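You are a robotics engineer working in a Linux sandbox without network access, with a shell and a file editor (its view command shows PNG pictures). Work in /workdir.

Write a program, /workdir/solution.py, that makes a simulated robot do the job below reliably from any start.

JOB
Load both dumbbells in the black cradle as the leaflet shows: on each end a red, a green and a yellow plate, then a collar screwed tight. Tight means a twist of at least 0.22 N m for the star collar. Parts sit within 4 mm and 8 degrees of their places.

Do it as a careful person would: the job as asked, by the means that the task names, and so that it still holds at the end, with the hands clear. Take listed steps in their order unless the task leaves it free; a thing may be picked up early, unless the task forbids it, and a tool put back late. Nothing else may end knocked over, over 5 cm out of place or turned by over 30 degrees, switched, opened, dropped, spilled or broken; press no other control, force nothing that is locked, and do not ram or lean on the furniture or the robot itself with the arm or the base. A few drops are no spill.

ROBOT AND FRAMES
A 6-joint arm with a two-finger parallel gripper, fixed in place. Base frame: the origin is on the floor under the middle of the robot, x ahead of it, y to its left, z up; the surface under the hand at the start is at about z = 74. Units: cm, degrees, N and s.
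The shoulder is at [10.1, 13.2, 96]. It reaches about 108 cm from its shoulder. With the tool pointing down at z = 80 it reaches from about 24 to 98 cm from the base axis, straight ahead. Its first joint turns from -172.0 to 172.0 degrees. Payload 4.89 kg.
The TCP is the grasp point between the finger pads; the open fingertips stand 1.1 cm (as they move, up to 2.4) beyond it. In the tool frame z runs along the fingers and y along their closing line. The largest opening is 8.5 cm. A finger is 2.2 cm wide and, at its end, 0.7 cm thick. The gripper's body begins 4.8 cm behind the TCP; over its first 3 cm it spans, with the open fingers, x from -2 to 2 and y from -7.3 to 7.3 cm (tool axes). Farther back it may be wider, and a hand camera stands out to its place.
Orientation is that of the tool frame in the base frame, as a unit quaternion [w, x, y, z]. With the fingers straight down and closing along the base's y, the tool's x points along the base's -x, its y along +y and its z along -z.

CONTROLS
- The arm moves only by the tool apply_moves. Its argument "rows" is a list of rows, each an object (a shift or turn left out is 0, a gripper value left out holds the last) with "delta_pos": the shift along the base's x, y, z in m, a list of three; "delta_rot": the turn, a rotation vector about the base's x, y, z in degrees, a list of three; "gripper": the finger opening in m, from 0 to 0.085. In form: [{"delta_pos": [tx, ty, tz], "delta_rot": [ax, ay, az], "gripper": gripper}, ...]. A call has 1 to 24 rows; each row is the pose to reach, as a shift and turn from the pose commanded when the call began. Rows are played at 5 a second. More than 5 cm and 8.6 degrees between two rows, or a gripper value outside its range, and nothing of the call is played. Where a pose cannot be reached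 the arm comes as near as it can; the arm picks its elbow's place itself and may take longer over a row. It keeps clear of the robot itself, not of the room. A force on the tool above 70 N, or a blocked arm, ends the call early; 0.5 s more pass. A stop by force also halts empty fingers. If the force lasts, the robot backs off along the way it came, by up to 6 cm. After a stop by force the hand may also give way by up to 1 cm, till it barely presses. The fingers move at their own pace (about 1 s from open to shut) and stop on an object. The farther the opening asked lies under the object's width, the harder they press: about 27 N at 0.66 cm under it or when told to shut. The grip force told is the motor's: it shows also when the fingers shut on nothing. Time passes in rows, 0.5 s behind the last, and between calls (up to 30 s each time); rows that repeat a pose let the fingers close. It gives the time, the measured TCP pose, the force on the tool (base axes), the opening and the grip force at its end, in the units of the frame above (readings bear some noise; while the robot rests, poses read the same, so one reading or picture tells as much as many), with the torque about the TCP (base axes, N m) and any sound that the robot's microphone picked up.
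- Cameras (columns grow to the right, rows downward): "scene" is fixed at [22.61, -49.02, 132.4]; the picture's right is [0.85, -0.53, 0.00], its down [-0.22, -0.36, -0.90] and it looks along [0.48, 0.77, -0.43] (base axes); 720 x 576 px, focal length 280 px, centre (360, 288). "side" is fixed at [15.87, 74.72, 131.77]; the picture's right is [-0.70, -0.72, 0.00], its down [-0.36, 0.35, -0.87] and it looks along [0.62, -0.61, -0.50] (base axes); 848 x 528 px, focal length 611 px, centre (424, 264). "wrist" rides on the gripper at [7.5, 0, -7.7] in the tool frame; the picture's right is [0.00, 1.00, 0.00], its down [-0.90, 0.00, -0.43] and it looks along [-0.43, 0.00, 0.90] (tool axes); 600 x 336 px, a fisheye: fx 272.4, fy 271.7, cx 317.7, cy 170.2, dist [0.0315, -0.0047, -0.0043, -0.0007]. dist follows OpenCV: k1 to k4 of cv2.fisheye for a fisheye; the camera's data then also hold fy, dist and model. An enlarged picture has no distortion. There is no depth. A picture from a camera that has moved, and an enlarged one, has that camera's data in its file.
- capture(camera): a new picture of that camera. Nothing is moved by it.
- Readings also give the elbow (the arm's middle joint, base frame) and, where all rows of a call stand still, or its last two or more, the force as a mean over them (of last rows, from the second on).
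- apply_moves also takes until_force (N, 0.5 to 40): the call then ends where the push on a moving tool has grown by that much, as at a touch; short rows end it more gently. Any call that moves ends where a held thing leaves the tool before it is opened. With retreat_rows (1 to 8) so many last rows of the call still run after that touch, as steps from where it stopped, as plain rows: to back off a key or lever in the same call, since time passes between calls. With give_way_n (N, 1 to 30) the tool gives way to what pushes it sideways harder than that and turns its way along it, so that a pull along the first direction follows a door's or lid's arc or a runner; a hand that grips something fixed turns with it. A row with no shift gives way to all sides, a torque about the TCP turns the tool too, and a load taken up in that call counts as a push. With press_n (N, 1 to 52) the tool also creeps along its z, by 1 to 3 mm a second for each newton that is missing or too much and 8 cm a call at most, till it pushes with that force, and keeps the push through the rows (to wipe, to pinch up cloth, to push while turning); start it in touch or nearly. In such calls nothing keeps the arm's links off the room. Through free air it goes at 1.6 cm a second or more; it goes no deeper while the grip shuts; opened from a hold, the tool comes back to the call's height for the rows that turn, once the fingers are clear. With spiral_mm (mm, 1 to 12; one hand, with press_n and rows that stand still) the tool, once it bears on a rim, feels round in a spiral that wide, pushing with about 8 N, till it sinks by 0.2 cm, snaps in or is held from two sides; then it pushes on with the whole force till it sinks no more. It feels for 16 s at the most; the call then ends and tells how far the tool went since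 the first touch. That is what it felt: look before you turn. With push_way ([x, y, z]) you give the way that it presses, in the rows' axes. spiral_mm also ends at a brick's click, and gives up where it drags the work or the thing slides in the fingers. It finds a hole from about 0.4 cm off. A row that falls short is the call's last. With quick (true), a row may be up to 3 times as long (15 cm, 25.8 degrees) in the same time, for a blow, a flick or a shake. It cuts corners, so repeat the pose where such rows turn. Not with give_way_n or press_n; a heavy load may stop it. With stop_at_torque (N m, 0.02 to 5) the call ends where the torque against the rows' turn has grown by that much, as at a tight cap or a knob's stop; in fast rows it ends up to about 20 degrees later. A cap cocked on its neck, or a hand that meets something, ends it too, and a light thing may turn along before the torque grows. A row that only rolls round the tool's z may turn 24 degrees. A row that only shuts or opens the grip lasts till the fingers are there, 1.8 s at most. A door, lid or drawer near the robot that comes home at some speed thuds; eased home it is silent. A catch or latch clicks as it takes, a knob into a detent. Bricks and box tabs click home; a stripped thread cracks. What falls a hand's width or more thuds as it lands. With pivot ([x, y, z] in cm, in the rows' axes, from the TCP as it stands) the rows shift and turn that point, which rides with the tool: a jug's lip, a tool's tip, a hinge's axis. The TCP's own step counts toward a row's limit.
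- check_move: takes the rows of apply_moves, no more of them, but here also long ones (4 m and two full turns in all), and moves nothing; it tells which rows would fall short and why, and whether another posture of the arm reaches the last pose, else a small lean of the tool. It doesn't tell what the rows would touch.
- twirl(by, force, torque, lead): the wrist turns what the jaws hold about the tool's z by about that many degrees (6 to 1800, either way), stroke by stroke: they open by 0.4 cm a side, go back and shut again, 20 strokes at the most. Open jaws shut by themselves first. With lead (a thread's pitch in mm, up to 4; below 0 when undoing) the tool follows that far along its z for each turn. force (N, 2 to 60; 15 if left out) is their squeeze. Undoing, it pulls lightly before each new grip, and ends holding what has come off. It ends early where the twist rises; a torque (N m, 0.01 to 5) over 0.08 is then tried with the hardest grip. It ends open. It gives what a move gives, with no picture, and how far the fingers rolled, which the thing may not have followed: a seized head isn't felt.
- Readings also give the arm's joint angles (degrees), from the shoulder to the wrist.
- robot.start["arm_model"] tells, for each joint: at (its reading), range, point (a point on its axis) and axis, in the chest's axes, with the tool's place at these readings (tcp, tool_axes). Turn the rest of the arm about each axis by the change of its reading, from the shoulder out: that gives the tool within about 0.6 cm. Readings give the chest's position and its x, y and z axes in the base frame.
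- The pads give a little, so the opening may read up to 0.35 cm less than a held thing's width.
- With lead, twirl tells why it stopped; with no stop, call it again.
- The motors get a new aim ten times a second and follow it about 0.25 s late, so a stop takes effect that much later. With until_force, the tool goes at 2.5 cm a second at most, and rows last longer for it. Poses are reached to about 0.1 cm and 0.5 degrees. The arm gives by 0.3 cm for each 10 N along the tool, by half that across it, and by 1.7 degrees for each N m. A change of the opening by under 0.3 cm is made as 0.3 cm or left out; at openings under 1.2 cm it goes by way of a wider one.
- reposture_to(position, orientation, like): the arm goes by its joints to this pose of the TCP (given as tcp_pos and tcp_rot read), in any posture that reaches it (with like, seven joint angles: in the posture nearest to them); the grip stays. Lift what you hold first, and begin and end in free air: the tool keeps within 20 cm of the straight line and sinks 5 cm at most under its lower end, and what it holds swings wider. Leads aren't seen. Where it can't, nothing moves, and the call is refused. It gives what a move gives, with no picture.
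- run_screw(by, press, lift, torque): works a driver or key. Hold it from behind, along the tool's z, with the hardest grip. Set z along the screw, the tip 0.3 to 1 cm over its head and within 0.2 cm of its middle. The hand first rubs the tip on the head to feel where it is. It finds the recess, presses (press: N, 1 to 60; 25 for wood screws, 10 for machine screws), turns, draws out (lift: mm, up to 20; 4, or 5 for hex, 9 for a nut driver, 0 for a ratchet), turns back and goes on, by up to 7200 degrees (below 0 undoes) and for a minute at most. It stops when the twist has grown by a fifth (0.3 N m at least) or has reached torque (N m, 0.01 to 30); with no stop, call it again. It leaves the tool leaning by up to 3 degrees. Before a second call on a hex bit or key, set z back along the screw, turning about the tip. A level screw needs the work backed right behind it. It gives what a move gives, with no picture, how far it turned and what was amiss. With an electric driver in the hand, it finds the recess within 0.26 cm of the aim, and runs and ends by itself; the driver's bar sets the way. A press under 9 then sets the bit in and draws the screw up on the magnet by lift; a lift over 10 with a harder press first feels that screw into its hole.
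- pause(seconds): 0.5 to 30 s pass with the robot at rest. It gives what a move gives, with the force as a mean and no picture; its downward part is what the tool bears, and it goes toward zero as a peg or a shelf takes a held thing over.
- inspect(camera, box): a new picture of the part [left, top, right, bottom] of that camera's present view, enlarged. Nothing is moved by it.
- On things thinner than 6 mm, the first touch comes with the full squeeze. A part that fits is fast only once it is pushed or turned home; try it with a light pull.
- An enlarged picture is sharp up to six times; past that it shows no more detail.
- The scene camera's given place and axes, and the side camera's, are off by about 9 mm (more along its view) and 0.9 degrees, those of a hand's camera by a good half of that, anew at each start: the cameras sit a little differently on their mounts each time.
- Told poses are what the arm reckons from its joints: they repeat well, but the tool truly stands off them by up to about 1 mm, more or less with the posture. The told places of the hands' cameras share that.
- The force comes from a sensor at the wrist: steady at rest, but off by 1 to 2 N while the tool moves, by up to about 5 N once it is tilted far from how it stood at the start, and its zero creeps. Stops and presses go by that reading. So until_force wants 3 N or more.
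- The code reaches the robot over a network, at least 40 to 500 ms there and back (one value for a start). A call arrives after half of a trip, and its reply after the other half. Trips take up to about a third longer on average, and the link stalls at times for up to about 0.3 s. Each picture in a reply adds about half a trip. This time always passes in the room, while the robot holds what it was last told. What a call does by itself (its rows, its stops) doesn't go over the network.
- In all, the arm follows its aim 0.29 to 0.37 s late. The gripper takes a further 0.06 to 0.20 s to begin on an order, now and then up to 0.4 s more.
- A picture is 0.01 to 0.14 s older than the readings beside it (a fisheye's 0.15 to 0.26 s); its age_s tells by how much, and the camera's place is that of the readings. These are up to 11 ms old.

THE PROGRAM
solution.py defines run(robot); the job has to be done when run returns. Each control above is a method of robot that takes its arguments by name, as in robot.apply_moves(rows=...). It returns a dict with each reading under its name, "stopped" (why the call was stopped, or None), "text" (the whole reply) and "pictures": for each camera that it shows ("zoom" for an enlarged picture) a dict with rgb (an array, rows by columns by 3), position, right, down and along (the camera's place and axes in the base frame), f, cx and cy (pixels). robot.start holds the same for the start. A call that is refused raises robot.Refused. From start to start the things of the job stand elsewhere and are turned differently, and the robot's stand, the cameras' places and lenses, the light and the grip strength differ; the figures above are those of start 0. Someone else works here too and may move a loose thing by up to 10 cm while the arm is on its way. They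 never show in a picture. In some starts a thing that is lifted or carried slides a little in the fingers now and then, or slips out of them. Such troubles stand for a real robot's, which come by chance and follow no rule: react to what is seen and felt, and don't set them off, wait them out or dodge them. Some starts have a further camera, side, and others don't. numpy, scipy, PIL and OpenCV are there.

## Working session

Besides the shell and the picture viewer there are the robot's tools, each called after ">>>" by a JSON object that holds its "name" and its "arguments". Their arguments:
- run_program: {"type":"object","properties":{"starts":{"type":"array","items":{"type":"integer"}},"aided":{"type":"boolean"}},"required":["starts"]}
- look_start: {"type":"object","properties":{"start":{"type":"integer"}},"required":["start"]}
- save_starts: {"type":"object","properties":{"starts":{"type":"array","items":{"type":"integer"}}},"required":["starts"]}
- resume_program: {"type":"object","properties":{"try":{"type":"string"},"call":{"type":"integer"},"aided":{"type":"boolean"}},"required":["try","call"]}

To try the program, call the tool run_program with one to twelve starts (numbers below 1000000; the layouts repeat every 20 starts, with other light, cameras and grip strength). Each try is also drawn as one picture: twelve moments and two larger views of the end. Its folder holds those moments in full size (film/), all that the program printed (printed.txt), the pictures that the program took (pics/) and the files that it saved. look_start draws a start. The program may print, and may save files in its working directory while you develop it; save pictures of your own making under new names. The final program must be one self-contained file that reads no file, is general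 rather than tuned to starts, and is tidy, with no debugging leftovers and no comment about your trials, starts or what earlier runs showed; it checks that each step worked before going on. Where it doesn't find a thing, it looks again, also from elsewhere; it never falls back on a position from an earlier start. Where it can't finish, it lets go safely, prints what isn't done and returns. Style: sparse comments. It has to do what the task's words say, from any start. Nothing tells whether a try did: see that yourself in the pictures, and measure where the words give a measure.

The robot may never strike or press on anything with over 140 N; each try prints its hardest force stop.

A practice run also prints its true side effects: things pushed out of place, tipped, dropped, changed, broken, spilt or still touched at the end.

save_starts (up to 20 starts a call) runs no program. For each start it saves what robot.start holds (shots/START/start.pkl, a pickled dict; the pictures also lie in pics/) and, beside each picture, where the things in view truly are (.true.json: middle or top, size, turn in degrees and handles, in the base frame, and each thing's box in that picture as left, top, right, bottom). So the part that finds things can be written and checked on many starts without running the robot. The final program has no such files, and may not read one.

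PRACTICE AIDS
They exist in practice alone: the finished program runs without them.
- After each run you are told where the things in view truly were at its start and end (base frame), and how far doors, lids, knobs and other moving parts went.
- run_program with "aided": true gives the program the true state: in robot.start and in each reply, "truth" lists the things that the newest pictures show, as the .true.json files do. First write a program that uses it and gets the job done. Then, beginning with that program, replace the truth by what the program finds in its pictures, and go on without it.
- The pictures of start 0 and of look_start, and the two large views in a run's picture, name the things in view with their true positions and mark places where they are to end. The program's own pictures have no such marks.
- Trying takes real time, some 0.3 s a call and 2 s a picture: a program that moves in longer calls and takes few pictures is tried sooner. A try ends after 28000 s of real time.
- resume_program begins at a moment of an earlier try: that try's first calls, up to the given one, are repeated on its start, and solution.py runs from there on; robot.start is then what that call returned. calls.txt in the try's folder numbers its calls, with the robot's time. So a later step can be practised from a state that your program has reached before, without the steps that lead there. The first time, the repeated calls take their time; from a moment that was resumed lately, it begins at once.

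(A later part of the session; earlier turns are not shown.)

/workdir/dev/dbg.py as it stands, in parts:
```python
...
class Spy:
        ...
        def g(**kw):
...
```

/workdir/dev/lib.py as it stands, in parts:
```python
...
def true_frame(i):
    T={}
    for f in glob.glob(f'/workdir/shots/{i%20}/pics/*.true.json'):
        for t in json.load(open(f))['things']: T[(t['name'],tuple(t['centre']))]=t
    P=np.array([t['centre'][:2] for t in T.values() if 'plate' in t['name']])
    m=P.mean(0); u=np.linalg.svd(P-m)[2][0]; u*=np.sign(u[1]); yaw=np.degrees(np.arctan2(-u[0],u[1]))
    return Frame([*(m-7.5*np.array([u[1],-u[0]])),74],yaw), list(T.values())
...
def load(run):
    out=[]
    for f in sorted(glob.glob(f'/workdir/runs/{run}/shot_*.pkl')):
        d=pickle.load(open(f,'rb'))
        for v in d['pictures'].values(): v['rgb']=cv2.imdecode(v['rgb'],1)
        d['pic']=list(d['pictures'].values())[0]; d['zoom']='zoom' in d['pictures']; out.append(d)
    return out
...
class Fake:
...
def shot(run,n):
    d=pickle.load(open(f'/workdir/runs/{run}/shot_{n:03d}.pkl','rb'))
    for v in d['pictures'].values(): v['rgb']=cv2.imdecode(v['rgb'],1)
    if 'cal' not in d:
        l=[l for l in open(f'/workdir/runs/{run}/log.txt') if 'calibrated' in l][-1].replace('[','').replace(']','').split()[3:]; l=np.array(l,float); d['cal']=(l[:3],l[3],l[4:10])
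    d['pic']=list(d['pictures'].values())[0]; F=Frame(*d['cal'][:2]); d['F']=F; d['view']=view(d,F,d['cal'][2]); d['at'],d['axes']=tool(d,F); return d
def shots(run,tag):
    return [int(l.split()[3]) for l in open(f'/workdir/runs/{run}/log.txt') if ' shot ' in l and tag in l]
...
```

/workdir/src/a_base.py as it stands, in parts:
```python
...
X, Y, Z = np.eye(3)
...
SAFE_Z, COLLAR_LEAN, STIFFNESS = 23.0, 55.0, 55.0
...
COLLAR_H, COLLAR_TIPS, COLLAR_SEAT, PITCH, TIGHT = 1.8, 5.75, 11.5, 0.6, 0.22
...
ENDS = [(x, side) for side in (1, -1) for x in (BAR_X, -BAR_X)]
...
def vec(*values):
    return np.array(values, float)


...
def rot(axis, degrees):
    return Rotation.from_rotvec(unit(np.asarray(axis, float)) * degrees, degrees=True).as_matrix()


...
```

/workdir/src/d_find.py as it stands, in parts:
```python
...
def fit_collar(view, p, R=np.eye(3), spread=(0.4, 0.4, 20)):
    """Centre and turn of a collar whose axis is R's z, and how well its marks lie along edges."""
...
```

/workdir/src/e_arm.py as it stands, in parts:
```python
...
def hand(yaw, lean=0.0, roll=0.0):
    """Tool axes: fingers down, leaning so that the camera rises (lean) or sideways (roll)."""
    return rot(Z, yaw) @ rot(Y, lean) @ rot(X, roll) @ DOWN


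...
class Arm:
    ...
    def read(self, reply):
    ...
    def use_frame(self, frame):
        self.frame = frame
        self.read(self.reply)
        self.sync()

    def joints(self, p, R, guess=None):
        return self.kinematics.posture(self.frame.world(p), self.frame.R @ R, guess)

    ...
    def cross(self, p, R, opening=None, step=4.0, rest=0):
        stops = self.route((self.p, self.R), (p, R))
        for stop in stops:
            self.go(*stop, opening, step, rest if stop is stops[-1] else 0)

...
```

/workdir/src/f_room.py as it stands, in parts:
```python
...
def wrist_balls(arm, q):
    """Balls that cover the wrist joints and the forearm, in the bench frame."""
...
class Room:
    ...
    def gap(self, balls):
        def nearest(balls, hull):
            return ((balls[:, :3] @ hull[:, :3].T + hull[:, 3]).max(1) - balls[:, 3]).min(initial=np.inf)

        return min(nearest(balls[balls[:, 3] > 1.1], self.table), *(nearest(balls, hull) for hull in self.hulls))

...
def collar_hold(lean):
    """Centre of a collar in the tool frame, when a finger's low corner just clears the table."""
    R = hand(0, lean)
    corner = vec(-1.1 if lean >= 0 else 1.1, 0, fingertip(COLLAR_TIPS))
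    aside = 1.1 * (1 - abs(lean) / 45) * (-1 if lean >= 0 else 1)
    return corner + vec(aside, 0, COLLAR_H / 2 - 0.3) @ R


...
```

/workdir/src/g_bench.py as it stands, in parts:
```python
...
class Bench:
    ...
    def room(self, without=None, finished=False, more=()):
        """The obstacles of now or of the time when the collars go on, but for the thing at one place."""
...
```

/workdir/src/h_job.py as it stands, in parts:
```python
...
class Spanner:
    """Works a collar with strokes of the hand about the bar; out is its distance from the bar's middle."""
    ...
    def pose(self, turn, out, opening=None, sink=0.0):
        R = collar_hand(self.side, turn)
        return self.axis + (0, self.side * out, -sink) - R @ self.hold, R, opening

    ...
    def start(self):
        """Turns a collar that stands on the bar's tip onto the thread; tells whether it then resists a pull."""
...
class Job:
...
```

View /workdir/pics/m.png

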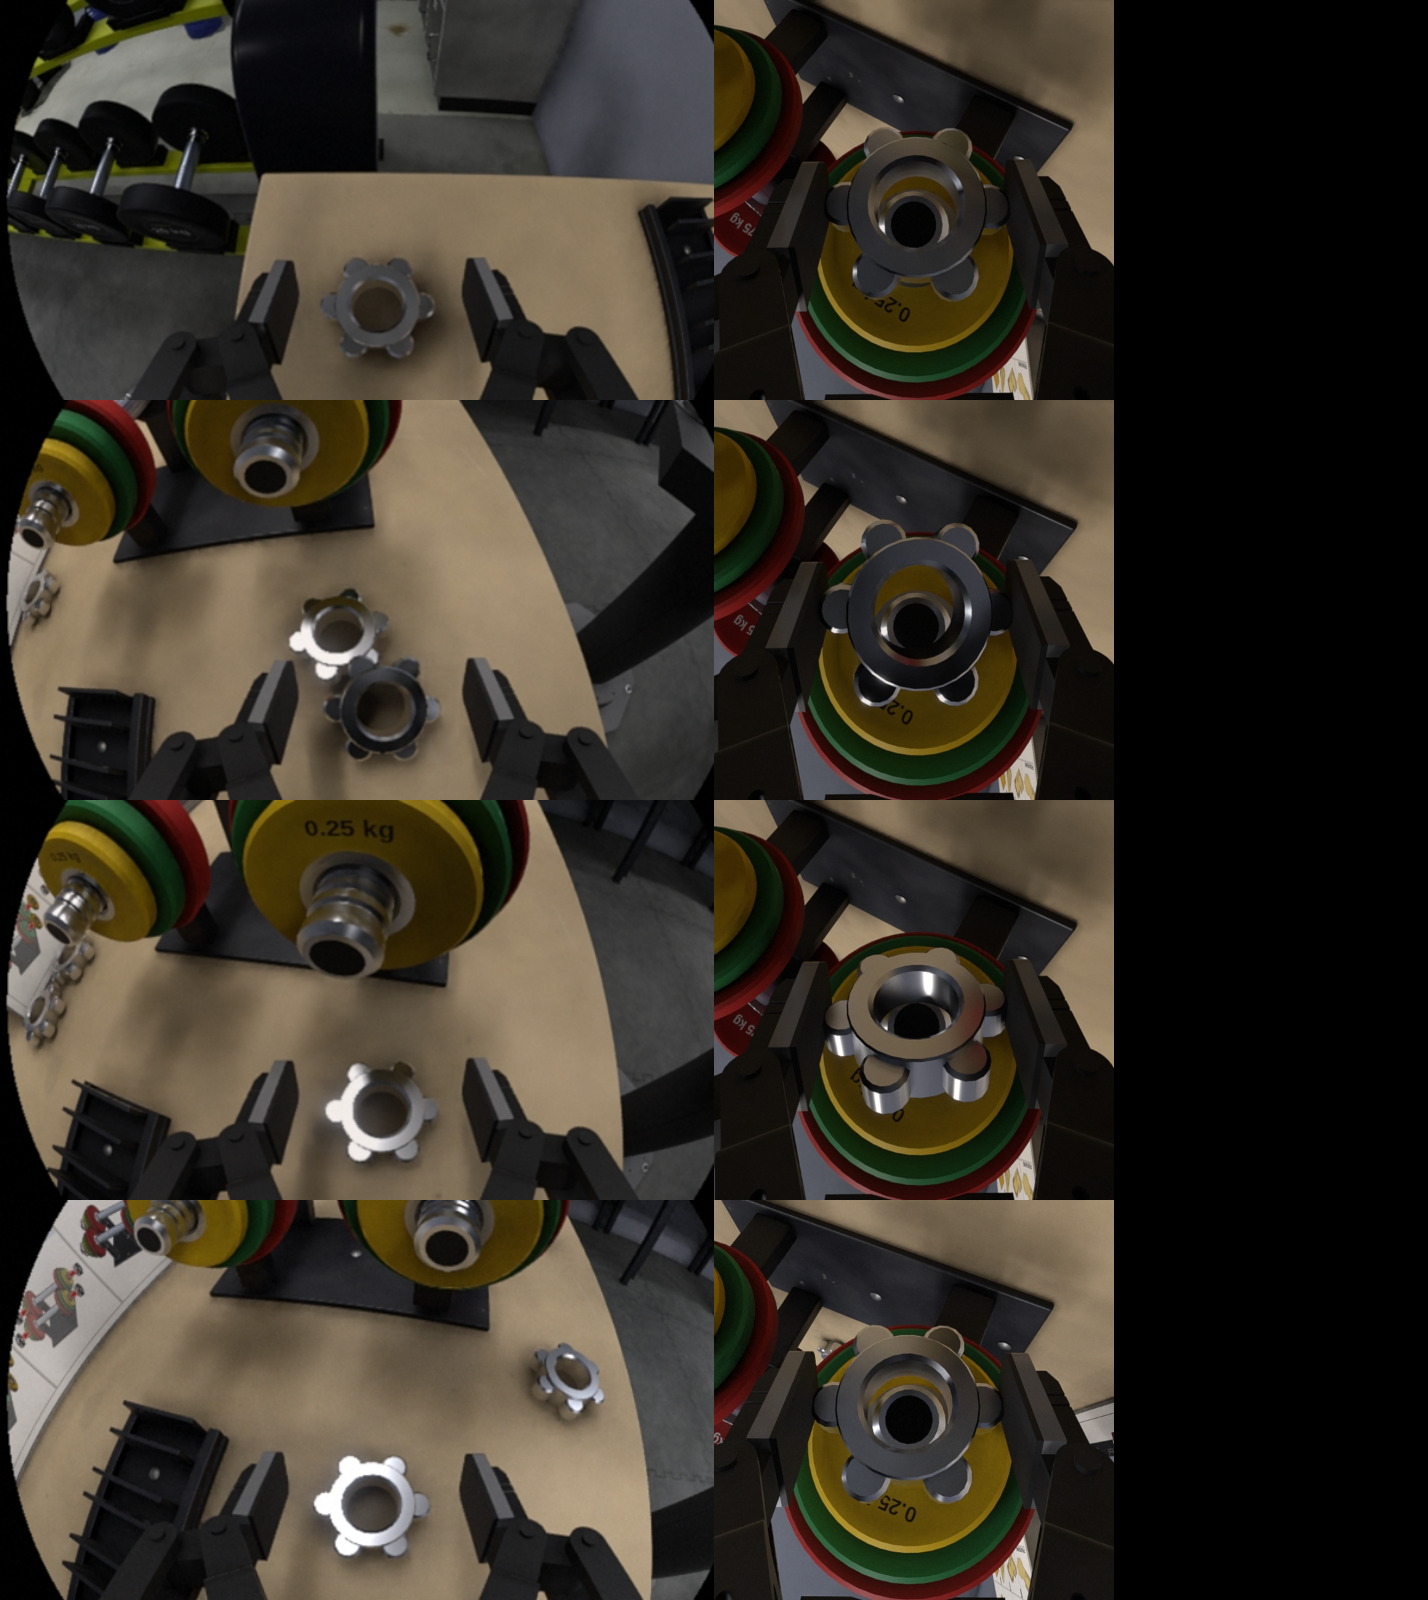

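```bash
cd /workdir && grep -H "collar in hand" runs/01[5-9]*/log.txt runs/022*/log.txt | sed 's/runs.//; s/.log.txt//' | cut -c1-150; grep -h -B1 " started" runs/01[6-9]*/log.txt runs/022*/log.txt | grep feel_in | cut -c14-90 | awk '{print}' | head -80
```

```text
015_start0: 443  958.9 collar in hand [-0.84 -0.03 1.61 2.10 -5.09] [-0.75 0.00 1.39] 0.28
015_start0: 537 1249.0 collar in hand [-0.57 -0.04 1.14 4.58 0.65] [-0.75 0.00 1.39] 0.30 T bench [-7.04 14.63 10.57] tool [-0.79 -0.05 1.33] yaw -180
015_start0: 619 1497.2 collar in hand [-0.88 -0.08 1.48 2.04 -1.06] [-0.75 0.00 1.39] 0.36
015_start0: 710 1755.7 collar in hand [-0.91 -0.09 1.57 2.15 0.05] [-0.75 0.00 1.39] 0.33 T bench [-6.92 -14.17 10.47] tool [-0.76 -0.03 1.49] yaw -18
015_start16: 437  862.2 collar in hand [-0.98 0.02 1.52 2.67 -0.34] [-0.75 0.00 1.39] 0.35
015_start16: 527 1115.3 collar in hand [-0.69 0.00 1.35 1.39 -0.85] [-0.75 0.00 1.39] 0.32
015_start16: 631 1387.2 collar in hand [-0.84 -0.05 1.51 1.53 -1.14] [-0.75 0.00 1.39] 0.34 T bench [7.10 -14.67 10.46] tool [-0.79 -0.00 1.57] yaw 1.
015_start16: 725 1635.2 collar in hand [-0.96 -0.06 1.45 3.19 0.47] [-0.75 0.00 1.39] 0.37 T bench [-7.00 -14.76 10.46] tool [-0.77 0.02 1.45] yaw 0.0
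015_start4: 423  808.6 collar in hand [-1.15 0.01 1.67 2.09 -1.86] [-0.75 0.00 1.39] 0.32
015_start4: 616 1103.6 collar in hand [-0.75 -0.02 1.38 0.35 -0.93] [-0.75 0.00 1.39] 0.33 T bench [6.99 14.27 10.32] tool [-0.69 -0.01 1.51] yaw 0.0 
015_start4: 766 1472.3 collar in hand [-1.10 -0.03 1.63 2.85 0.12] [-0.75 0.00 1.39] 0.34
015_start4: 893 1667.9 collar in hand [-1.09 -0.02 1.55 1.69 -0.49] [-0.75 0.00 1.39] 0.34 T bench [-7.11 14.26 10.42] tool [-0.67 -0.03 1.42] yaw 180
015_start6: 539 1065.0 collar in hand [-0.78 -0.12 1.43 -1.22 0.22] [-0.75 0.00 1.39] 0.58
018_start13: 417  956.6 collar in hand -0.21 0.61 [-0.75 0.00 1.39]
018_start13: 523 1262.5 collar in hand -0.20 0.63 [-0.75 0.00 1.39] T bench [-7.05 14.40 10.61] tool [-0.83 -0.01 1.30] yaw 180.0 tilt 90
018_start13: 617 1549.7 collar in hand -0.24 0.60 [-0.75 0.00 1.39]
018_start13: 713 1853.1 collar in hand -0.06 0.62 [-0.75 0.00 1.39] T bench [-7.15 -14.90 10.61] tool [-0.93 -0.03 1.30] yaw 0.0 tilt 90
018_start17: 710 1258.4 collar in hand -0.10 0.64 [-0.75 0.00 1.39]
018_start17: 798 1497.4 collar in hand -0.14 0.65 [-0.75 0.00 1.39] T bench [-7.01 14.42 10.54] tool [-0.99 0.01 1.48] yaw -1.0 tilt 90
018_start17: 889 1733.5 collar in hand 0.14 0.57 [-0.75 0.00 1.39] T bench [7.02 -15.12 10.54] tool [-0.59 -0.01 1.32] yaw 0.0 tilt 90
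018_start17:1030 2036.8 collar in hand -0.38 0.38 [-0.75 0.00 1.39]
018_start4: 409  783.3 collar in hand -0.12 0.62 [-0.75 0.00 1.39]
018_start4: 587 1184.8 collar in hand -0.21 0.66 [-0.75 0.00 1.39] T bench [-7.01 14.27 10.51] tool [-0.78 -0.04 1.44] yaw 0.0 tilt 90
018_start4: 721 1493.5 collar in hand -0.09 0.56 [-0.75 0.00 1.39]
018_start4: 825 1753.2 collar in hand -0.08 0.65 [-0.75 0.00 1.39] T bench [-7.00 -14.83 10.51] tool [-0.81 0.03 1.43] yaw 180.0 tilt 90
018_start5: 385  868.8 collar in hand -0.33 0.64 [-0.75 0.00 1.39] T bench [7.11 14.30 10.80] tool [-0.95 -0.02 1.24] yaw 1.0 tilt 90
018_start5: 471 1135.8 collar in hand -0.28 0.63 [-0.75 0.00 1.39]
018_start5: 593 1454.7 collar in hand -0.00 0.59 [-0.75 0.00 1.39]
018_start5: 719 1776.1 collar in hand 0.16 0.59 [-0.75 0.00 1.39] T bench [-6.99 -15.00 10.60] tool [-0.67 -0.08 1.32] yaw 1.0 tilt 89
018_start6: 543 1102.5 collar in hand -0.19 0.64 [-0.75 0.00 1.39]
018_start6: 657 1418.3 collar in hand -0.25 0.68 [-0.75 0.00 1.39]
018_start6: 765 1707.3 collar in hand -0.06 0.54 [-0.75 0.00 1.39] T bench [6.90 -14.94 10.48] tool [-0.75 0.05 1.33] yaw 1.0 tilt 90
018_start6: 889 2014.7 collar in hand -0.02 0.59 [-0.75 0.00 1.39] T bench [-7.00 -14.55 10.48] tool [-0.80 -0.00 1.38] yaw -1.0 tilt 90
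018_start7: 843 1519.1 collar in hand 0.11 0.56 [-0.75 0.00 1.39]
018_start7: 954 1788.8 collar in hand -0.06 0.59 [-0.75 0.00 1.39] T bench [-7.16 14.53 10.42] tool [-0.77 -0.07 1.51] yaw 1.0 tilt 90
018_start7:1046 2037.6 collar in hand -0.03 0.57 [-0.75 0.00 1.39]
018_start7:1135 2282.9 collar in hand -0.04 0.62 [-0.75 0.00 1.39] T bench [-7.01 -14.67 10.42] tool [-0.70 0.10 1.39] yaw 0.0 tilt 91
018_start9: 659 1333.6 collar in hand -0.21 0.63 [-0.75 0.00 1.39] T bench [6.93 14.76 10.48] tool [-0.87 -0.05 1.45] yaw 0.0 tilt 90
018_start9: 781 1672.4 collar in hand -0.21 0.63 [-0.75 0.00 1.39]
018_start9: 873 1948.1 collar in hand 0.18 0.58 [-0.75 0.00 1.39]
018_start9:1097 2456.8 collar in hand -0.19 0.57 [-0.75 0.00 1.39] T bench [-7.11 -14.93 10.48] tool [-0.77 0.03 1.30] yaw 180.0 tilt 90
019_start18: 434  856.8 collar in hand -0.04 0.62 [-0.75 0.00 1.39]
019_start18: 564 1157.5 collar in hand -0.05 0.64 [-0.75 0.00 1.39]
019_start18: 690 1441.6 collar in hand -0.23 0.56 [-0.75 0.00 1.39] T bench [6.86 -14.81 10.50] tool [-0.77 0.07 1.33] yaw 1.0 tilt 90
019_start18: 805 1723.6 collar in hand -0.20 0.59 [-0.75 0.00 1.39] T bench [-7.14 -15.00 10.50] tool [-0.78 0.01 1.32] yaw 180.0 tilt 90
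019_start7: 540 1048.5 collar in hand 0.08 0.56 [-0.75 0.00 1.39]
019_start7: 633 1299.6 collar in hand -0.13 0.60 [-0.75 0.00 1.39] T bench [-7.06 14.33 10.44] tool [-0.80 -0.04 1.53] yaw 0.0 tilt 90
019_start7: 730 1551.7 collar in hand -0.09 0.56 [-0.75 0.00 1.39]
019_start7: 821 1797.9 collar in hand -0.04 0.60 [-0.75 0.00 1.39] T bench [-7.01 -14.97 10.44] tool [-0.63 0.10 1.33] yaw 0.0 tilt 90
019_start9: 519 1100.6 collar in hand -0.16 0.63 [-0.75 0.00 1.39] T bench [7.04 14.46 10.48] tool [-0.79 0.02 1.42] yaw 0.0 tilt 90
019_start9: 667 1485.0 collar in hand -0.15 0.63 [-0.75 0.00 1.39]
019_start9: 778 1771.6 collar in hand -0.18 0.53 [-0.75 0.00 1.39]
019_start9: 891 2083.1 collar in hand -0.23 0.57 [-0.75 0.00 1.39] T bench [-7.11 -15.02 10.58] tool [-0.74 0.04 1.22] yaw -180.0 tilt 90
022_start10: 726 1363.3 collar in hand 0.16 0.57 [-0.75 0.00 1.39]
022_start10: 793 1507.9 collar in hand -0.05 0.62 [-0.75 0.00 1.39]
022_start10: 871 1687.4 collar in hand -0.26 0.42 [-0.75 0.00 1.39] T bench [6.87 14.40 10.63] tool [-0.80 -0.12 1.24] yaw -23.0 tilt 112
022_start13: 408  919.3 collar in hand -0.29 0.62 [-0.75 0.00 1.39]
022_start13: 502 1210.3 collar in hand -0.25 0.64 [-0.75 0.00 1.39] T bench [-7.06 14.60 10.62] tool [-0.89 0.01 1.29] yaw -180.0 tilt 90
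022_start13: 599 1508.0 collar in hand -0.21 0.58 [-0.75 0.00 1.39]
022_start13: 696 1797.9 collar in hand -0.02 0.63 [-0.75 0.00 1.39] T bench [-7.06 -14.70 10.52] tool [-0.75 0.03 1.33] yaw 0.0 tilt 90
022_start16: 547  953.1 collar in hand -0.10 0.61 [-0.75 0.00 1.39]
022_start16: 643 1205.1 collar in hand -0.07 0.63 [-0.75 0.00 1.39] T bench [-7.10 14.35 10.47] tool [-0.73 -0.02 1.47] yaw 180.0 tilt 90
022_start16: 740 1458.3 collar in hand -0.17 0.57 [-0.75 0.00 1.39] T bench [6.90 -14.85 10.57] tool [-0.81 -0.00 1.37] yaw 0.0 tilt 90
022_start16: 852 1735.1 collar in hand -0.06 0.57 [-0.75 0.00 1.39]
022_start19: 647 1114.7 collar in hand 0.07 0.59 [-0.75 0.00 1.39] T bench [6.95 14.25 10.30] tool [-0.75 -0.02 1.59] yaw 180.0 tilt 90
022_start19: 767 1441.6 collar in hand -0.23 0.68 [-0.75 0.00 1.39]
022_start19: 862 1708.0 collar in hand -0.04 0.54 [-0.75 0.00 1.39]
022_start19: 972 1984.0 collar in hand 0.18 0.64 [-0.75 0.00 1.39] T bench [-6.95 -14.95 10.50] tool [-0.70 0.07 1.43] yaw 180.0 tilt 90
eel_in 0 0 5.37 1.30 0.80 [-2.51 6.10 -3.28]
eel_in 0 0 4.44 1.35 0.80 [-5.06 5.21 -2.55]
eel_in 0 0 4.10 1.14 0.80 [0.09 -4.49 -5.57]
eel_in 0 0 4.77 1.11 0.80 [0.37 -5.34 -6.27]
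eel_in 0 0 3.92 1.31 0.80 [1.18 4.07 -0.91]
eel_in 0 0 5.46 1.18 0.80 [1.33 4.62 -3.17]
eel_in 0 0 5.72 1.36 0.80 [-1.89 -4.11 -0.14]
eel_in 0 0 4.57 0.91 0.80 [-2.73 -6.70 -1.05]
eel_in 0 0 5.92 1.30 0.80 [1.32 6.03 -1.11]
eel_in 0 0 6.88 1.17 0.80 [1.01 7.35 -3.33]
eel_in 0 0 5.41 1.39 0.80 [2.32 -5.83 -4.13]
eel_in 0 0 4.34 1.23 0.80 [3.61 -5.02 -4.73]
eel_in 0 0 4.02 1.34 0.80 [3.40 3.36 1.40]
eel_in 0 0 6.17 1.39 0.80 [1.03 6.10 0.58]
eel_in 0 0 7.02 1.31 0.80 [0.15 -4.99 -1.40]
eel_in 0 0 5.98 1.38 0.80 [2.78 -3.35 -0.90]
eel_in 0 0 4.36 1.19 0.80 [-3.13 3.17 -3.25]
eel_in 0.20 120 6.67 1.11 0.80 [0.94 5.97 -4.71]
eel_in 0 0 4.08 1.35 0.80 [-0.59 -2.21 -4.62]
eel_in 0 0 4.16 1.35 0.80 [-1.55 -2.22 -6.83]
eel_in 0 0 5.47 1.37 0.80 [3.52 4.45 -4.20]
eel_in 0 0 4.02 1.35 0.80 [2.88 2.57 -3.92]
eel_in 0 0 5.56 1.29 0.80 [1.88 -2.00 2.29]
eel_in 0 0 6.24 1.22 0.80 [2.03 -2.64 1.20]
eel_in 0 0 4.39 1.39 0.80 [-1.97 4.92 -3.73]
eel_in 0 0 4.94 1.07 0.80 [-1.06 5.94 -3.41]
eel_in 0 0 4.79 0.91 0.80 [-2.91 -2.87 -2.18]
eel_in 0 0 4.12 1.23 0.80 [-6.09 -1.91 -2.98]
eel_in [0.00 0.00 0.00] 1.45 0.80 [1.85 5.39 -2.43]
eel_in [0.00 0.00 0.00] 1.53 0.80 [-3.51 4.97 0.76]
eel_in [0.00 0.00 0.00] 1.09 0.80 [0.09 -5.22 0.33]
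eel_in [0.00 0.00 0.00] 1.20 0.80 [1.76 -3.90 0.56]
eel_in [0.00 0.00 0.00] 1.32 0.80 [1.82 3.88 0.41]
eel_in [0.00 0.00 0.00] 1.24 0.80 [1.54 4.00 0.46]
eel_in [0.00 0.00 0.00] 1.29 0.80 [0.12 -4.00 0.92]
eel_in [0.00 0.00 0.00] 1.26 0.80 [3.22 -6.57 -0.13]
eel_in [0.00 0.00 0.00] 1.33 0.80 [-2.33 4.96 0.49]
eel_in [0.00 0.00 0.00] 1.50 0.80 [0.49 4.11 -0.85]
eel_in [0.00 0.00 0.00] 1.18 0.80 [-2.75 -1.49 -1.09]
eel_in [0.00 0.00 0.00] 1.30 0.80 [-1.13 -5.19 1.11]
eel_in [0.00 0.00 0.00] 1.03 0.80 [0.38 5.96 4.03]
eel_in [0.00 0.00 0.00] 1.77 0.80 [1.28 4.83 -0.58]
eel_in [0.09 0.00 -0.04] 1.77 0.80 [0.27 4.51 -0.71]
eel_in [0.00 0.00 0.30] 1.89 0.80 [-0.89 3.27 -0.87]
eel_in [-0.13 0.00 -0.15] 1.56 0.80 [-3.66 5.70 -1.43]
eel_in [0.00 0.00 0.00] 1.22 0.80 [0.48 5.75 0.39]
eel_in [0.00 0.00 0.00] 1.31 0.80 [-3.85 4.59 -2.16]
eel_in [0.00 0.00 0.00] 1.12 0.80 [3.69 -5.85 -1.46]
eel_in [0.00 0.00 0.00] 1.19 0.80 [0.70 -4.60 -2.44]
eel_in [0.00 0.00 0.00] 1.13 0.80 [0.30 6.14 -1.51]
eel_in [0.00 0.00 0.00] 1.25 0.80 [-0.47 6.37 0.64]
eel_in [0.00 0.00 0.00] 1.32 0.80 [1.96 -6.34 -2.21]
eel_in [0.00 0.00 0.00] 1.18 0.80 [1.49 -7.14 -3.50]
eel_in [0.00 0.00 0.00] 1.22 0.80 [1.12 4.34 0.98]
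eel_in [0.00 0.00 0.00] 1.27 0.80 [-0.17 4.52 -2.77]
eel_in [0.00 0.00 0.00] 1.32 0.80 [-1.61 -4.96 0.81]
eel_in [0.00 0.00 0.00] 1.39 0.80 [-0.91 -5.68 0.62]
```

```bash
cd /workdir && ls dev; sed -n 1,40p dev/t31.py; awk '$1>=864 && $1<=871' runs/022_start10/replies.txt | cut -c1-200; python3 - <<'E'
import pickle
s=pickle.load(open('/workdir/shots/10/start.pkl','rb'))
print(s['arm_model'])
E
```

```text
base0.py
cal.pkl
coll.pkl
cr.npy
cr2.npy
dbg.py
ed.py
ex1.py
ex10.py
ex11.py
ex12.py
ex13.py
ex14.py
ex2.py
ex3.py
ex4.py
ex5.py
ex5h.py
ex6.py
ex7.py
ex8.py
ex9.py
exh.py
fitcr.py
fitcr2.py
fitp.py
kin0.py
lib.py
mont.py
n1.py
reach.py
survey.py
t1.py
t10.py
t11.py
t12.py
t13.py
t14.py
t15.py
t16.py
t17.py
t18.py
t19.py
t2.py
t20.py
t21.py
t22.py
t23.py
t24.py
t25.py
t26.py
t27.py
t28.py
t29.py
t3.py
t30.py
t31.py
t32.py
t33.py
t4.py
t40.py
t5.py
t6.py
t7.py
t8.py
t9.py
tri.py
vis0.py
exec(open('/workdir/dev/lib.py').read())
def note(*a,**k): pass
from multiprocessing import Pool
def one(a):
    i,side=a
    job=Job(Fake(i)); F,T=true_frame(i); job.arm.use_frame(F); b=job.bench; arm=job.arm
    b.leaflet=(vec(21,0,0),0); b.edge=(-24,0)
    b.racked=[(pl,vec(7.5,s*y,0.6+pl.radius)) for s in(1,-1) for pl,y in zip((RED,YELLOW,GREEN,YELLOW,RED,GREEN),np.linspace(19.5,41.5,6))]
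    out=[]; t0=time.time()
    for y in (10.5,12,13.2,14):
        row=''
        for x in range(4,18,2):
            p=vec(x,side*y,0.9); b.lying_collars=[p]
            g=sum(best_grasp(b.room(p),p,moving_options(yaw),0.3)[0] is not None for yaw in (0,20,40))
            try:
                gr,sh=job.plan_drag(p,rot(X,90),COLLAR_TIPS/2,COLLAR_H) if g<3 else (None,None); d='d' if g<3 else ' '
            except Trouble: d='X'
            row+=' %d%s'%(g,d)
        out.append('%5.1f'%(side*y)+row)
    return 'layout %d %s  %.0fs\n'%(i,F.origin[:2].round(),time.time()-t0)+'\n'.join(out)
with Pool(2) as P:
    for r in P.map(one,[(i,s) for i,s in ((7,1),(9,1))]): print(r)
864 apply_moves {'rows': 4} t 1669.4 p [55.15, -37.32, 76.17] F [1.0, 3.0, -0.7] [0.86, 3.05, -0.42] T [-0.26, 0.21, 0.07] w 5.72 | None | None
865 apply_moves {'rows': 8} t 1671.9 p [55.17, -37.33, 85.09] F [0.9, 5.7, -5.2] None T [-0.21, 0.16, 0.07] w 5.72 | None | None
866 apply_moves {'rows': 5} t 1673.9 p [55.16, -37.38, 96.94] F [0.5, 2.5, -2.4] None T [-0.27, 0.17, 0.07] w 5.72 | None | None
867 apply_moves {'rows': 24} t 1679.6 p [64.45, -44.59, 96.97] F [0.1, -0.4, 0.0] None T [0.16, 0.16, 0.04] w 5.72 | None | None
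868 apply_moves {'rows': 8} t 1682.2 p [67.41, -46.91, 96.9] F [0.3, 1.7, -1.4] None T [-0.15, 0.09, -0.02] w 5.72 | None | None
869 apply_moves {'rows': 6} t 1684.3 p [67.44, -47.02, 85.02] F [0.5, 1.1, -1.5] None T [-0.09, 0.12, -0.04] w 5.72 | None | None
870 apply_moves {'rows': 11} t 1687.4 p [66.54, -48.6, 84.92] F [2.2, 4.1, -3.1] [0.96, 4.26, -2.22] T [-0.15, 0.14, 0.19] w 5.72 | None | None
871 inspect {'camera': 'wrist', 'box': [208, 116, 428, 336]} t None p None F None None T None w None | None | None
{'at': [-111.84, -4.67, 0.0, 109.41, 105.01, 90.03, -112.01], 'range': [[-170.0, 170.0], [-95.0, 112.0], [0.0, 0.0], [2.0, 164.0], [-66.0, 273.0], [-170.0, 170.0], [-175.0, 175.0]], 'point': [[6.0, 0.0, 0.0], [18.81, -5.13, 0.0], [18.81, -5.13, 0.0], [7.94, 2.95, 42.36], [-6.17, -32.24, 32.38], [5.62, -36.96, 32.38], [1.88, -46.28, 22.43]], 'axis': [[0.0, 0.0, 1.0], [0.9282, -0.3721, 0.0], [0.0, 0.0, 0.0], [0.9282, -0.3721, 0.0], [-0.9282, 0.3721, 0.0], [0.3721, 0.9282, -0.0046], [-0.0022, -0.0041, -1.0]], 'slides': [False, False, False, False, False, False, False], 'tcp': [1.85, -46.34, 8.22], 'tool_axes': [[-1.0, -0.0029, 0.0022], [-0.0029, 1.0, -0.0041], [-0.0022, -0.0041, -1.0]]}
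```

View /workdir/runs/022_start10/film/09_2610s.png

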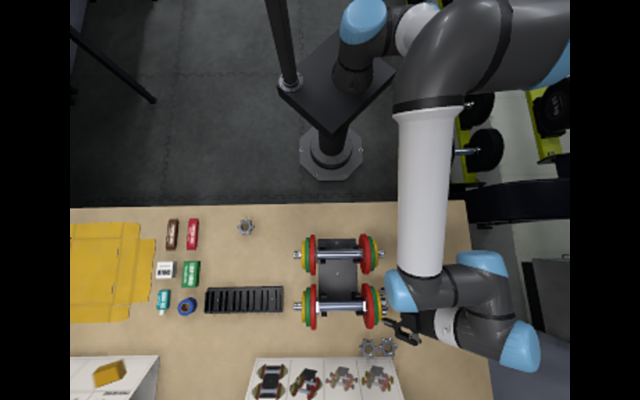

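```bash
cd /workdir && cat > dev/t41.py <<'E'
exec(open('/workdir/dev/lib.py').read())
def note(*a,**k): pass
for i in range(20):
    job=Job(Fake(i)); F,T=true_frame(i); job.arm.use_frame(F); b=job.bench; arm=job.arm
    b.leaflet=(vec(21,0,0),0); b.edge=(-24,0); room=b.room(finished=True)
    row=''
    for end in ENDS:
        sp=Spanner(arm,room,end); lo,hi=sorted((sp.first,sp.last)); g=[]
        for t in np.arange(lo,hi+.1,2.5):
            p,R,_=sp.pose(t,COLLAR_SEAT-0.3); q=arm.joints(p,R); W=wrist_balls(arm,q); g.append((room.gap(W),t,q))
        m=min(g,key=lambda a:a[0]); row+=' | %5.1f %5.1f gap %4.1f@%3d'%(lo,hi,m[0],m[1])
        if i==10 and end==(7,1):
            for gg,t,q in g[-8:]:
                W=wrist_balls(arm,q); k=np.argmin([room.gap(W[j:j+1]) for j in range(len(W))]); print('   ',t,round(gg,2),k,W[k],q)
    print(i,F.origin[:2].round(),row)
E
python3 dev/t41.py
```

```text
0 [79.  7.]  |  -7.5  40.0 gap  1.0@ 40 | -10.0  65.0 gap  5.2@ 65 | -10.0  65.0 gap  4.3@ 65 | -10.0  65.0 gap  7.9@ 65
1 [74. -8.]  | -30.0  45.0 gap  0.6@ 45 | -10.0  65.0 gap  4.3@ 65 | -10.0  65.0 gap  4.0@ 65 | -15.0  60.0 gap  9.0@  0
2 [69. -8.]  | -30.0  45.0 gap  0.6@ 45 | -10.0  65.0 gap  4.3@ 65 | -10.0  65.0 gap  4.3@ 65 | -27.5  47.5 gap  8.7@-27
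3 [69. -3.]  | -30.0  42.5 gap  0.5@ 42 | -10.0  65.0 gap  4.6@ 65 | -10.0  65.0 gap  4.0@ 65 | -20.0  55.0 gap  9.0@ 30
4 [79.  7.]  |  -7.5  40.0 gap  1.0@ 40 | -10.0  65.0 gap  5.2@ 65 | -10.0  65.0 gap  4.3@ 65 | -10.0  65.0 gap  7.9@ 65
5 [74.  2.]  | -25.0  40.0 gap  0.8@ 40 | -10.0  65.0 gap  4.9@ 65 | -10.0  65.0 gap  4.4@ 60 | -10.0  65.0 gap  9.0@ 60
6 [84.  2.]  |   0.0  42.5 gap  0.3@ 42 | -10.0  65.0 gap  4.7@ 65 |  -2.5  67.5 gap  4.5@ 67 | -10.0  65.0 gap  8.2@ 65
7 [79. -8.]  | -22.5  45.0 gap  0.6@ 45 | -10.0  65.0 gap  4.2@ 65 |  -5.0  67.5 gap  4.1@ 67 | -10.0  65.0 gap  9.0@ 60
8 [79. -8.]  | -22.5  45.0 gap  0.6@ 45 | -10.0  65.0 gap  4.2@ 65 |  -5.0  67.5 gap  4.1@ 67 | -10.0  65.0 gap  9.0@ 60
9 [84.  7.]  |   5.0  40.0 gap  1.0@ 40 | -10.0  65.0 gap  5.0@ 65 |  -7.5  67.5 gap  3.5@ 67 | -10.0  65.0 gap  7.1@ 65
    27.5 4.15 14 [-10.29  10.86  24.62   4.7 ] [-40.07  46.44  86.4  157.11 127.16  95.5 ]
    30.0 3.47 14 [-10.89  10.86  23.8    4.7 ] [-40.02  46.61  87.68 161.09 127.38  95.43]
    32.5 2.71 14 [-11.4   10.88  22.93   4.7 ] [-39.95  46.97  88.75 165.03 127.6   95.39]
    35.0 2.1 14 [-11.9   10.9   22.05   4.7 ] [-39.89  47.36  89.77 168.98 127.82  95.31]
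    37.5 1.76 14 [-12.37  10.91  21.15   4.7 ] [-39.84  47.84  90.68 172.92 128.04  95.21]
    40.0 1.39 14 [-12.79  10.93  20.22   4.7 ] [-39.78  48.41  91.47 176.84 128.25  95.1 ]
    42.5 1.0 14 [-13.17  10.95  19.28   4.7 ] [-39.73  49.06  92.14 180.73 128.47  94.97]
    45.0 0.58 14 [-13.52  10.97  18.33   4.7 ] [-39.67  49.79  92.7  184.61 128.68  94.83]
10 [ 50. -54.]  | -30.0  45.0 gap  0.6@ 45 | -10.0  65.0 gap  4.3@ 65 | -10.0  65.0 gap  4.2@ 62 | -10.0  65.0 gap  9.0@ 30
11 [79. -3.]  | -17.5  45.0 gap  0.2@ 45 | -10.0  65.0 gap  4.5@ 65 | -10.0  65.0 gap  4.3@ 62 | -10.0  65.0 gap  9.0@  0
12 [74.  7.]  | -20.0  42.5 gap  0.3@ 42 | -10.0  65.0 gap  5.4@ 65 | -10.0  65.0 gap  4.7@ 60 | -10.0  65.0 gap  9.0@  0
13 [74. -8.]  | -30.0  45.0 gap  0.6@ 45 | -10.0  65.0 gap  4.3@ 65 | -10.0  65.0 gap  4.0@ 65 | -15.0  60.0 gap  9.0@ 60
14 [69. -3.]  | -30.0  42.5 gap  0.5@ 42 | -10.0  65.0 gap  4.6@ 65 | -10.0  65.0 gap  4.0@ 65 | -20.0  55.0 gap  9.0@ 30
15 [79.  2.]  | -12.5  42.5 gap  0.3@ 42 | -10.0  65.0 gap  4.8@ 65 | -10.0  65.0 gap  4.6@ 62 | -10.0  65.0 gap  9.0@ 30
16 [ 74. -13.]  | -22.5  52.5 gap  0.2@ 52 | -10.0  65.0 gap  4.1@ 65 | -10.0  65.0 gap  4.3@ 65 | -22.5  52.5 gap  9.0@ 30
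17 [69.  2.]  | -30.0  40.0 gap  0.9@ 40 | -10.0  65.0 gap  5.1@ 65 | -10.0  65.0 gap  4.2@ 65 | -10.0  65.0 gap  9.0@ 30
18 [79.  2.]  | -12.5  42.5 gap  0.3@ 42 | -10.0  65.0 gap  4.8@ 65 | -10.0  65.0 gap  4.6@ 62 | -10.0  65.0 gap  9.0@ 30
19 [79.  7.]  |  -7.5  40.0 gap  1.1@ 40 | -10.0  65.0 gap  5.2@ 65 | -10.0  65.0 gap  4.3@ 65 | -10.0  65.0 gap  7.9@ 65
```

```bash
cd /workdir && cat > dev/t42.py <<'E'
exec(open('/workdir/dev/lib.py').read())
from multiprocessing import Pool
def one(a):
    r,n=a; d=shot(r,n); up=Z@hand(0,COLLAR_LEAN); slide=np.cross(up,Y); hold=collar_hold(COLLAR_LEAN); t0=time.time()
    out=[]
    for t in range(-30,31,6):
        c,turn,f=fit_collar(d['view'],d['at']+d['axes']@hold,d['axes']@np.array([Y,slide,up]).T@rot(X,t),(0.1,0.5,6))
        out.append((f,t,((c-d['at'])@d['axes']-hold)@slide))
    b=max(out)
    return '%s %d best %3d f %.2f off %5.2f | '%(r,n,b[1],b[0],b[2])+' '.join('%.2f'%o[0] for o in out)+' %.1fs'%(time.time()-t0)
A=[(r,n) for r in ['022_start10','022_start13','022_start16','022_start19','019_start7','019_start9','019_start18','018_start17','018_start5','018_start4','018_start6'] for n in shots(r,'collar_in_hand')]
with Pool(2) as P:
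    for s in P.map(one,A): print(s)
E
OMP_NUM_THREADS=1 python3 dev/t42.py
```

```text
022_start10 102 best   0 f 0.57 off  0.16 | 0.39 0.42 0.44 0.36 0.57 0.57 0.56 0.54 0.46 0.45 0.35 1.5s
022_start10 119 best  18 f 0.70 off  0.13 | 0.33 0.36 0.44 0.53 0.53 0.62 0.66 0.70 0.70 0.64 0.58 1.4s
022_start10 136 best -24 f 0.69 off -0.12 | 0.63 0.69 0.63 0.53 0.45 0.42 0.34 0.36 0.42 0.42 0.41 1.4s
022_start13 57 best   0 f 0.62 off -0.29 | 0.36 0.37 0.38 0.50 0.59 0.62 0.58 0.52 0.46 0.44 0.43 1.4s
022_start13 62 best   0 f 0.64 off -0.25 | 0.41 0.42 0.45 0.51 0.59 0.64 0.63 0.56 0.53 0.50 0.47 1.4s
022_start13 67 best   0 f 0.58 off -0.21 | 0.42 0.39 0.42 0.44 0.52 0.58 0.53 0.46 0.42 0.36 0.32 1.4s
022_start13 72 best   0 f 0.63 off -0.02 | 0.40 0.40 0.44 0.48 0.57 0.63 0.62 0.55 0.53 0.50 0.42 1.6s
022_start16 71 best   6 f 0.63 off -0.05 | 0.42 0.47 0.45 0.43 0.57 0.61 0.63 0.57 0.51 0.49 0.47 1.4s
022_start16 76 best   0 f 0.63 off -0.07 | 0.40 0.43 0.42 0.48 0.59 0.63 0.60 0.52 0.47 0.45 0.42 1.4s
022_start16 81 best   6 f 0.57 off -0.12 | 0.41 0.40 0.46 0.47 0.53 0.57 0.57 0.51 0.46 0.28 0.33 1.4s
022_start16 86 best   0 f 0.57 off -0.06 | 0.39 0.41 0.39 0.50 0.52 0.57 0.57 0.53 0.48 0.44 0.40 1.4s
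022_start19 79 best   0 f 0.59 off  0.07 | 0.41 0.38 0.43 0.47 0.58 0.59 0.59 0.54 0.54 0.52 0.47 1.4s
022_start19 84 best   0 f 0.68 off -0.23 | 0.41 0.40 0.43 0.51 0.60 0.68 0.64 0.59 0.53 0.53 0.50 1.4s
022_start19 89 best   0 f 0.54 off -0.04 | 0.33 0.41 0.41 0.45 0.46 0.54 0.53 0.48 0.48 0.46 0.41 1.4s
022_start19 94 best   6 f 0.66 off  0.20 | 0.39 0.38 0.41 0.43 0.58 0.64 0.66 0.61 0.57 0.55 0.51 1.5s
019_start7 86 best   6 f 0.57 off  0.10 | 0.39 0.47 0.49 0.47 0.53 0.56 0.57 0.56 0.53 0.53 0.50 1.4s
019_start7 91 best   0 f 0.60 off -0.13 | 0.44 0.43 0.44 0.53 0.60 0.60 0.59 0.54 0.52 0.51 0.49 1.4s
019_start7 96 best   6 f 0.58 off -0.05 | 0.42 0.48 0.46 0.47 0.54 0.56 0.58 0.54 0.51 0.48 0.46 1.5s
019_start7 101 best   6 f 0.62 off -0.03 | 0.42 0.42 0.48 0.48 0.52 0.60 0.62 0.59 0.54 0.55 0.50 1.4s
019_start9 65 best   0 f 0.63 off -0.16 | 0.40 0.40 0.34 0.33 0.58 0.63 0.62 0.59 0.50 0.50 0.46 1.4s
019_start9 70 best   0 f 0.63 off -0.15 | 0.41 0.33 0.40 0.47 0.57 0.63 0.62 0.56 0.54 0.50 0.46 1.4s
019_start9 75 best   0 f 0.53 off -0.18 | 0.36 0.39 0.41 0.44 0.53 0.53 0.52 0.49 0.49 0.43 0.41 1.5s
019_start9 80 best   6 f 0.57 off -0.20 | 0.42 0.39 0.41 0.51 0.56 0.57 0.57 0.56 0.53 0.51 0.48 1.5s
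019_start18 63 best   6 f 0.67 off -0.08 | 0.41 0.49 0.47 0.48 0.57 0.62 0.67 0.62 0.60 0.60 0.53 1.5s
019_start18 68 best   0 f 0.64 off -0.05 | 0.40 0.44 0.44 0.50 0.59 0.64 0.57 0.53 0.51 0.51 0.46 1.5s
019_start18 73 best   0 f 0.56 off -0.23 | 0.37 0.42 0.42 0.48 0.52 0.56 0.53 0.48 0.46 0.33 0.32 1.5s
019_start18 78 best   6 f 0.60 off -0.06 | 0.40 0.43 0.37 0.48 0.58 0.59 0.60 0.56 0.52 0.49 0.48 1.4s
018_start17 87 best   0 f 0.64 off -0.10 | 0.47 0.49 0.48 0.50 0.58 0.64 0.62 0.58 0.53 0.54 0.49 1.5s
018_start17 92 best   0 f 0.65 off -0.14 | 0.43 0.45 0.47 0.53 0.62 0.65 0.62 0.56 0.53 0.52 0.47 1.5s
018_start17 97 best   0 f 0.57 off  0.14 | 0.40 0.44 0.43 0.47 0.53 0.57 0.52 0.52 0.49 0.47 0.43 1.5s
018_start17 102 best -30 f 0.52 off  0.05 | 0.52 0.49 0.40 0.40 0.39 0.38 0.36 0.41 0.42 0.38 0.38 1.5s
018_start5 57 best   0 f 0.64 off -0.33 | 0.39 0.43 0.46 0.54 0.61 0.64 0.62 0.59 0.54 0.56 0.51 1.5s
018_start5 62 best   0 f 0.63 off -0.28 | 0.39 0.35 0.45 0.49 0.55 0.63 0.62 0.57 0.55 0.52 0.47 1.4s
018_start5 67 best   0 f 0.59 off -0.00 | 0.39 0.43 0.47 0.44 0.54 0.59 0.56 0.50 0.50 0.45 0.44 1.5s
018_start5 72 best   6 f 0.59 off  0.17 | 0.42 0.39 0.45 0.43 0.58 0.59 0.59 0.56 0.52 0.51 0.49 1.5s
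018_start4 59 best   6 f 0.65 off -0.06 | 0.43 0.46 0.45 0.52 0.60 0.62 0.65 0.61 0.57 0.53 0.48 1.5s
018_start4 64 best   0 f 0.66 off -0.21 | 0.41 0.35 0.46 0.55 0.63 0.66 0.61 0.55 0.49 0.50 0.48 1.6s
018_start4 69 best   0 f 0.56 off -0.09 | 0.42 0.48 0.48 0.45 0.54 0.56 0.56 0.49 0.35 0.35 0.33 1.5s
018_start4 74 best   0 f 0.65 off -0.08 | 0.44 0.42 0.40 0.50 0.54 0.65 0.64 0.58 0.59 0.56 0.53 1.5s
018_start6 67 best   0 f 0.64 off -0.19 | 0.42 0.37 0.43 0.56 0.61 0.64 0.63 0.63 0.56 0.57 0.52 1.6s
018_start6 72 best   0 f 0.68 off -0.25 | 0.42 0.36 0.46 0.54 0.64 0.68 0.63 0.61 0.54 0.54 0.49 1.5s
018_start6 77 best   6 f 0.55 off -0.08 | 0.39 0.46 0.43 0.45 0.50 0.54 0.55 0.50 0.50 0.45 0.33 1.6s
018_start6 82 best   6 f 0.59 off -0.10 | 0.35 0.42 0.38 0.46 0.55 0.59 0.59 0.59 0.55 0.54 0.49 1.6s
```

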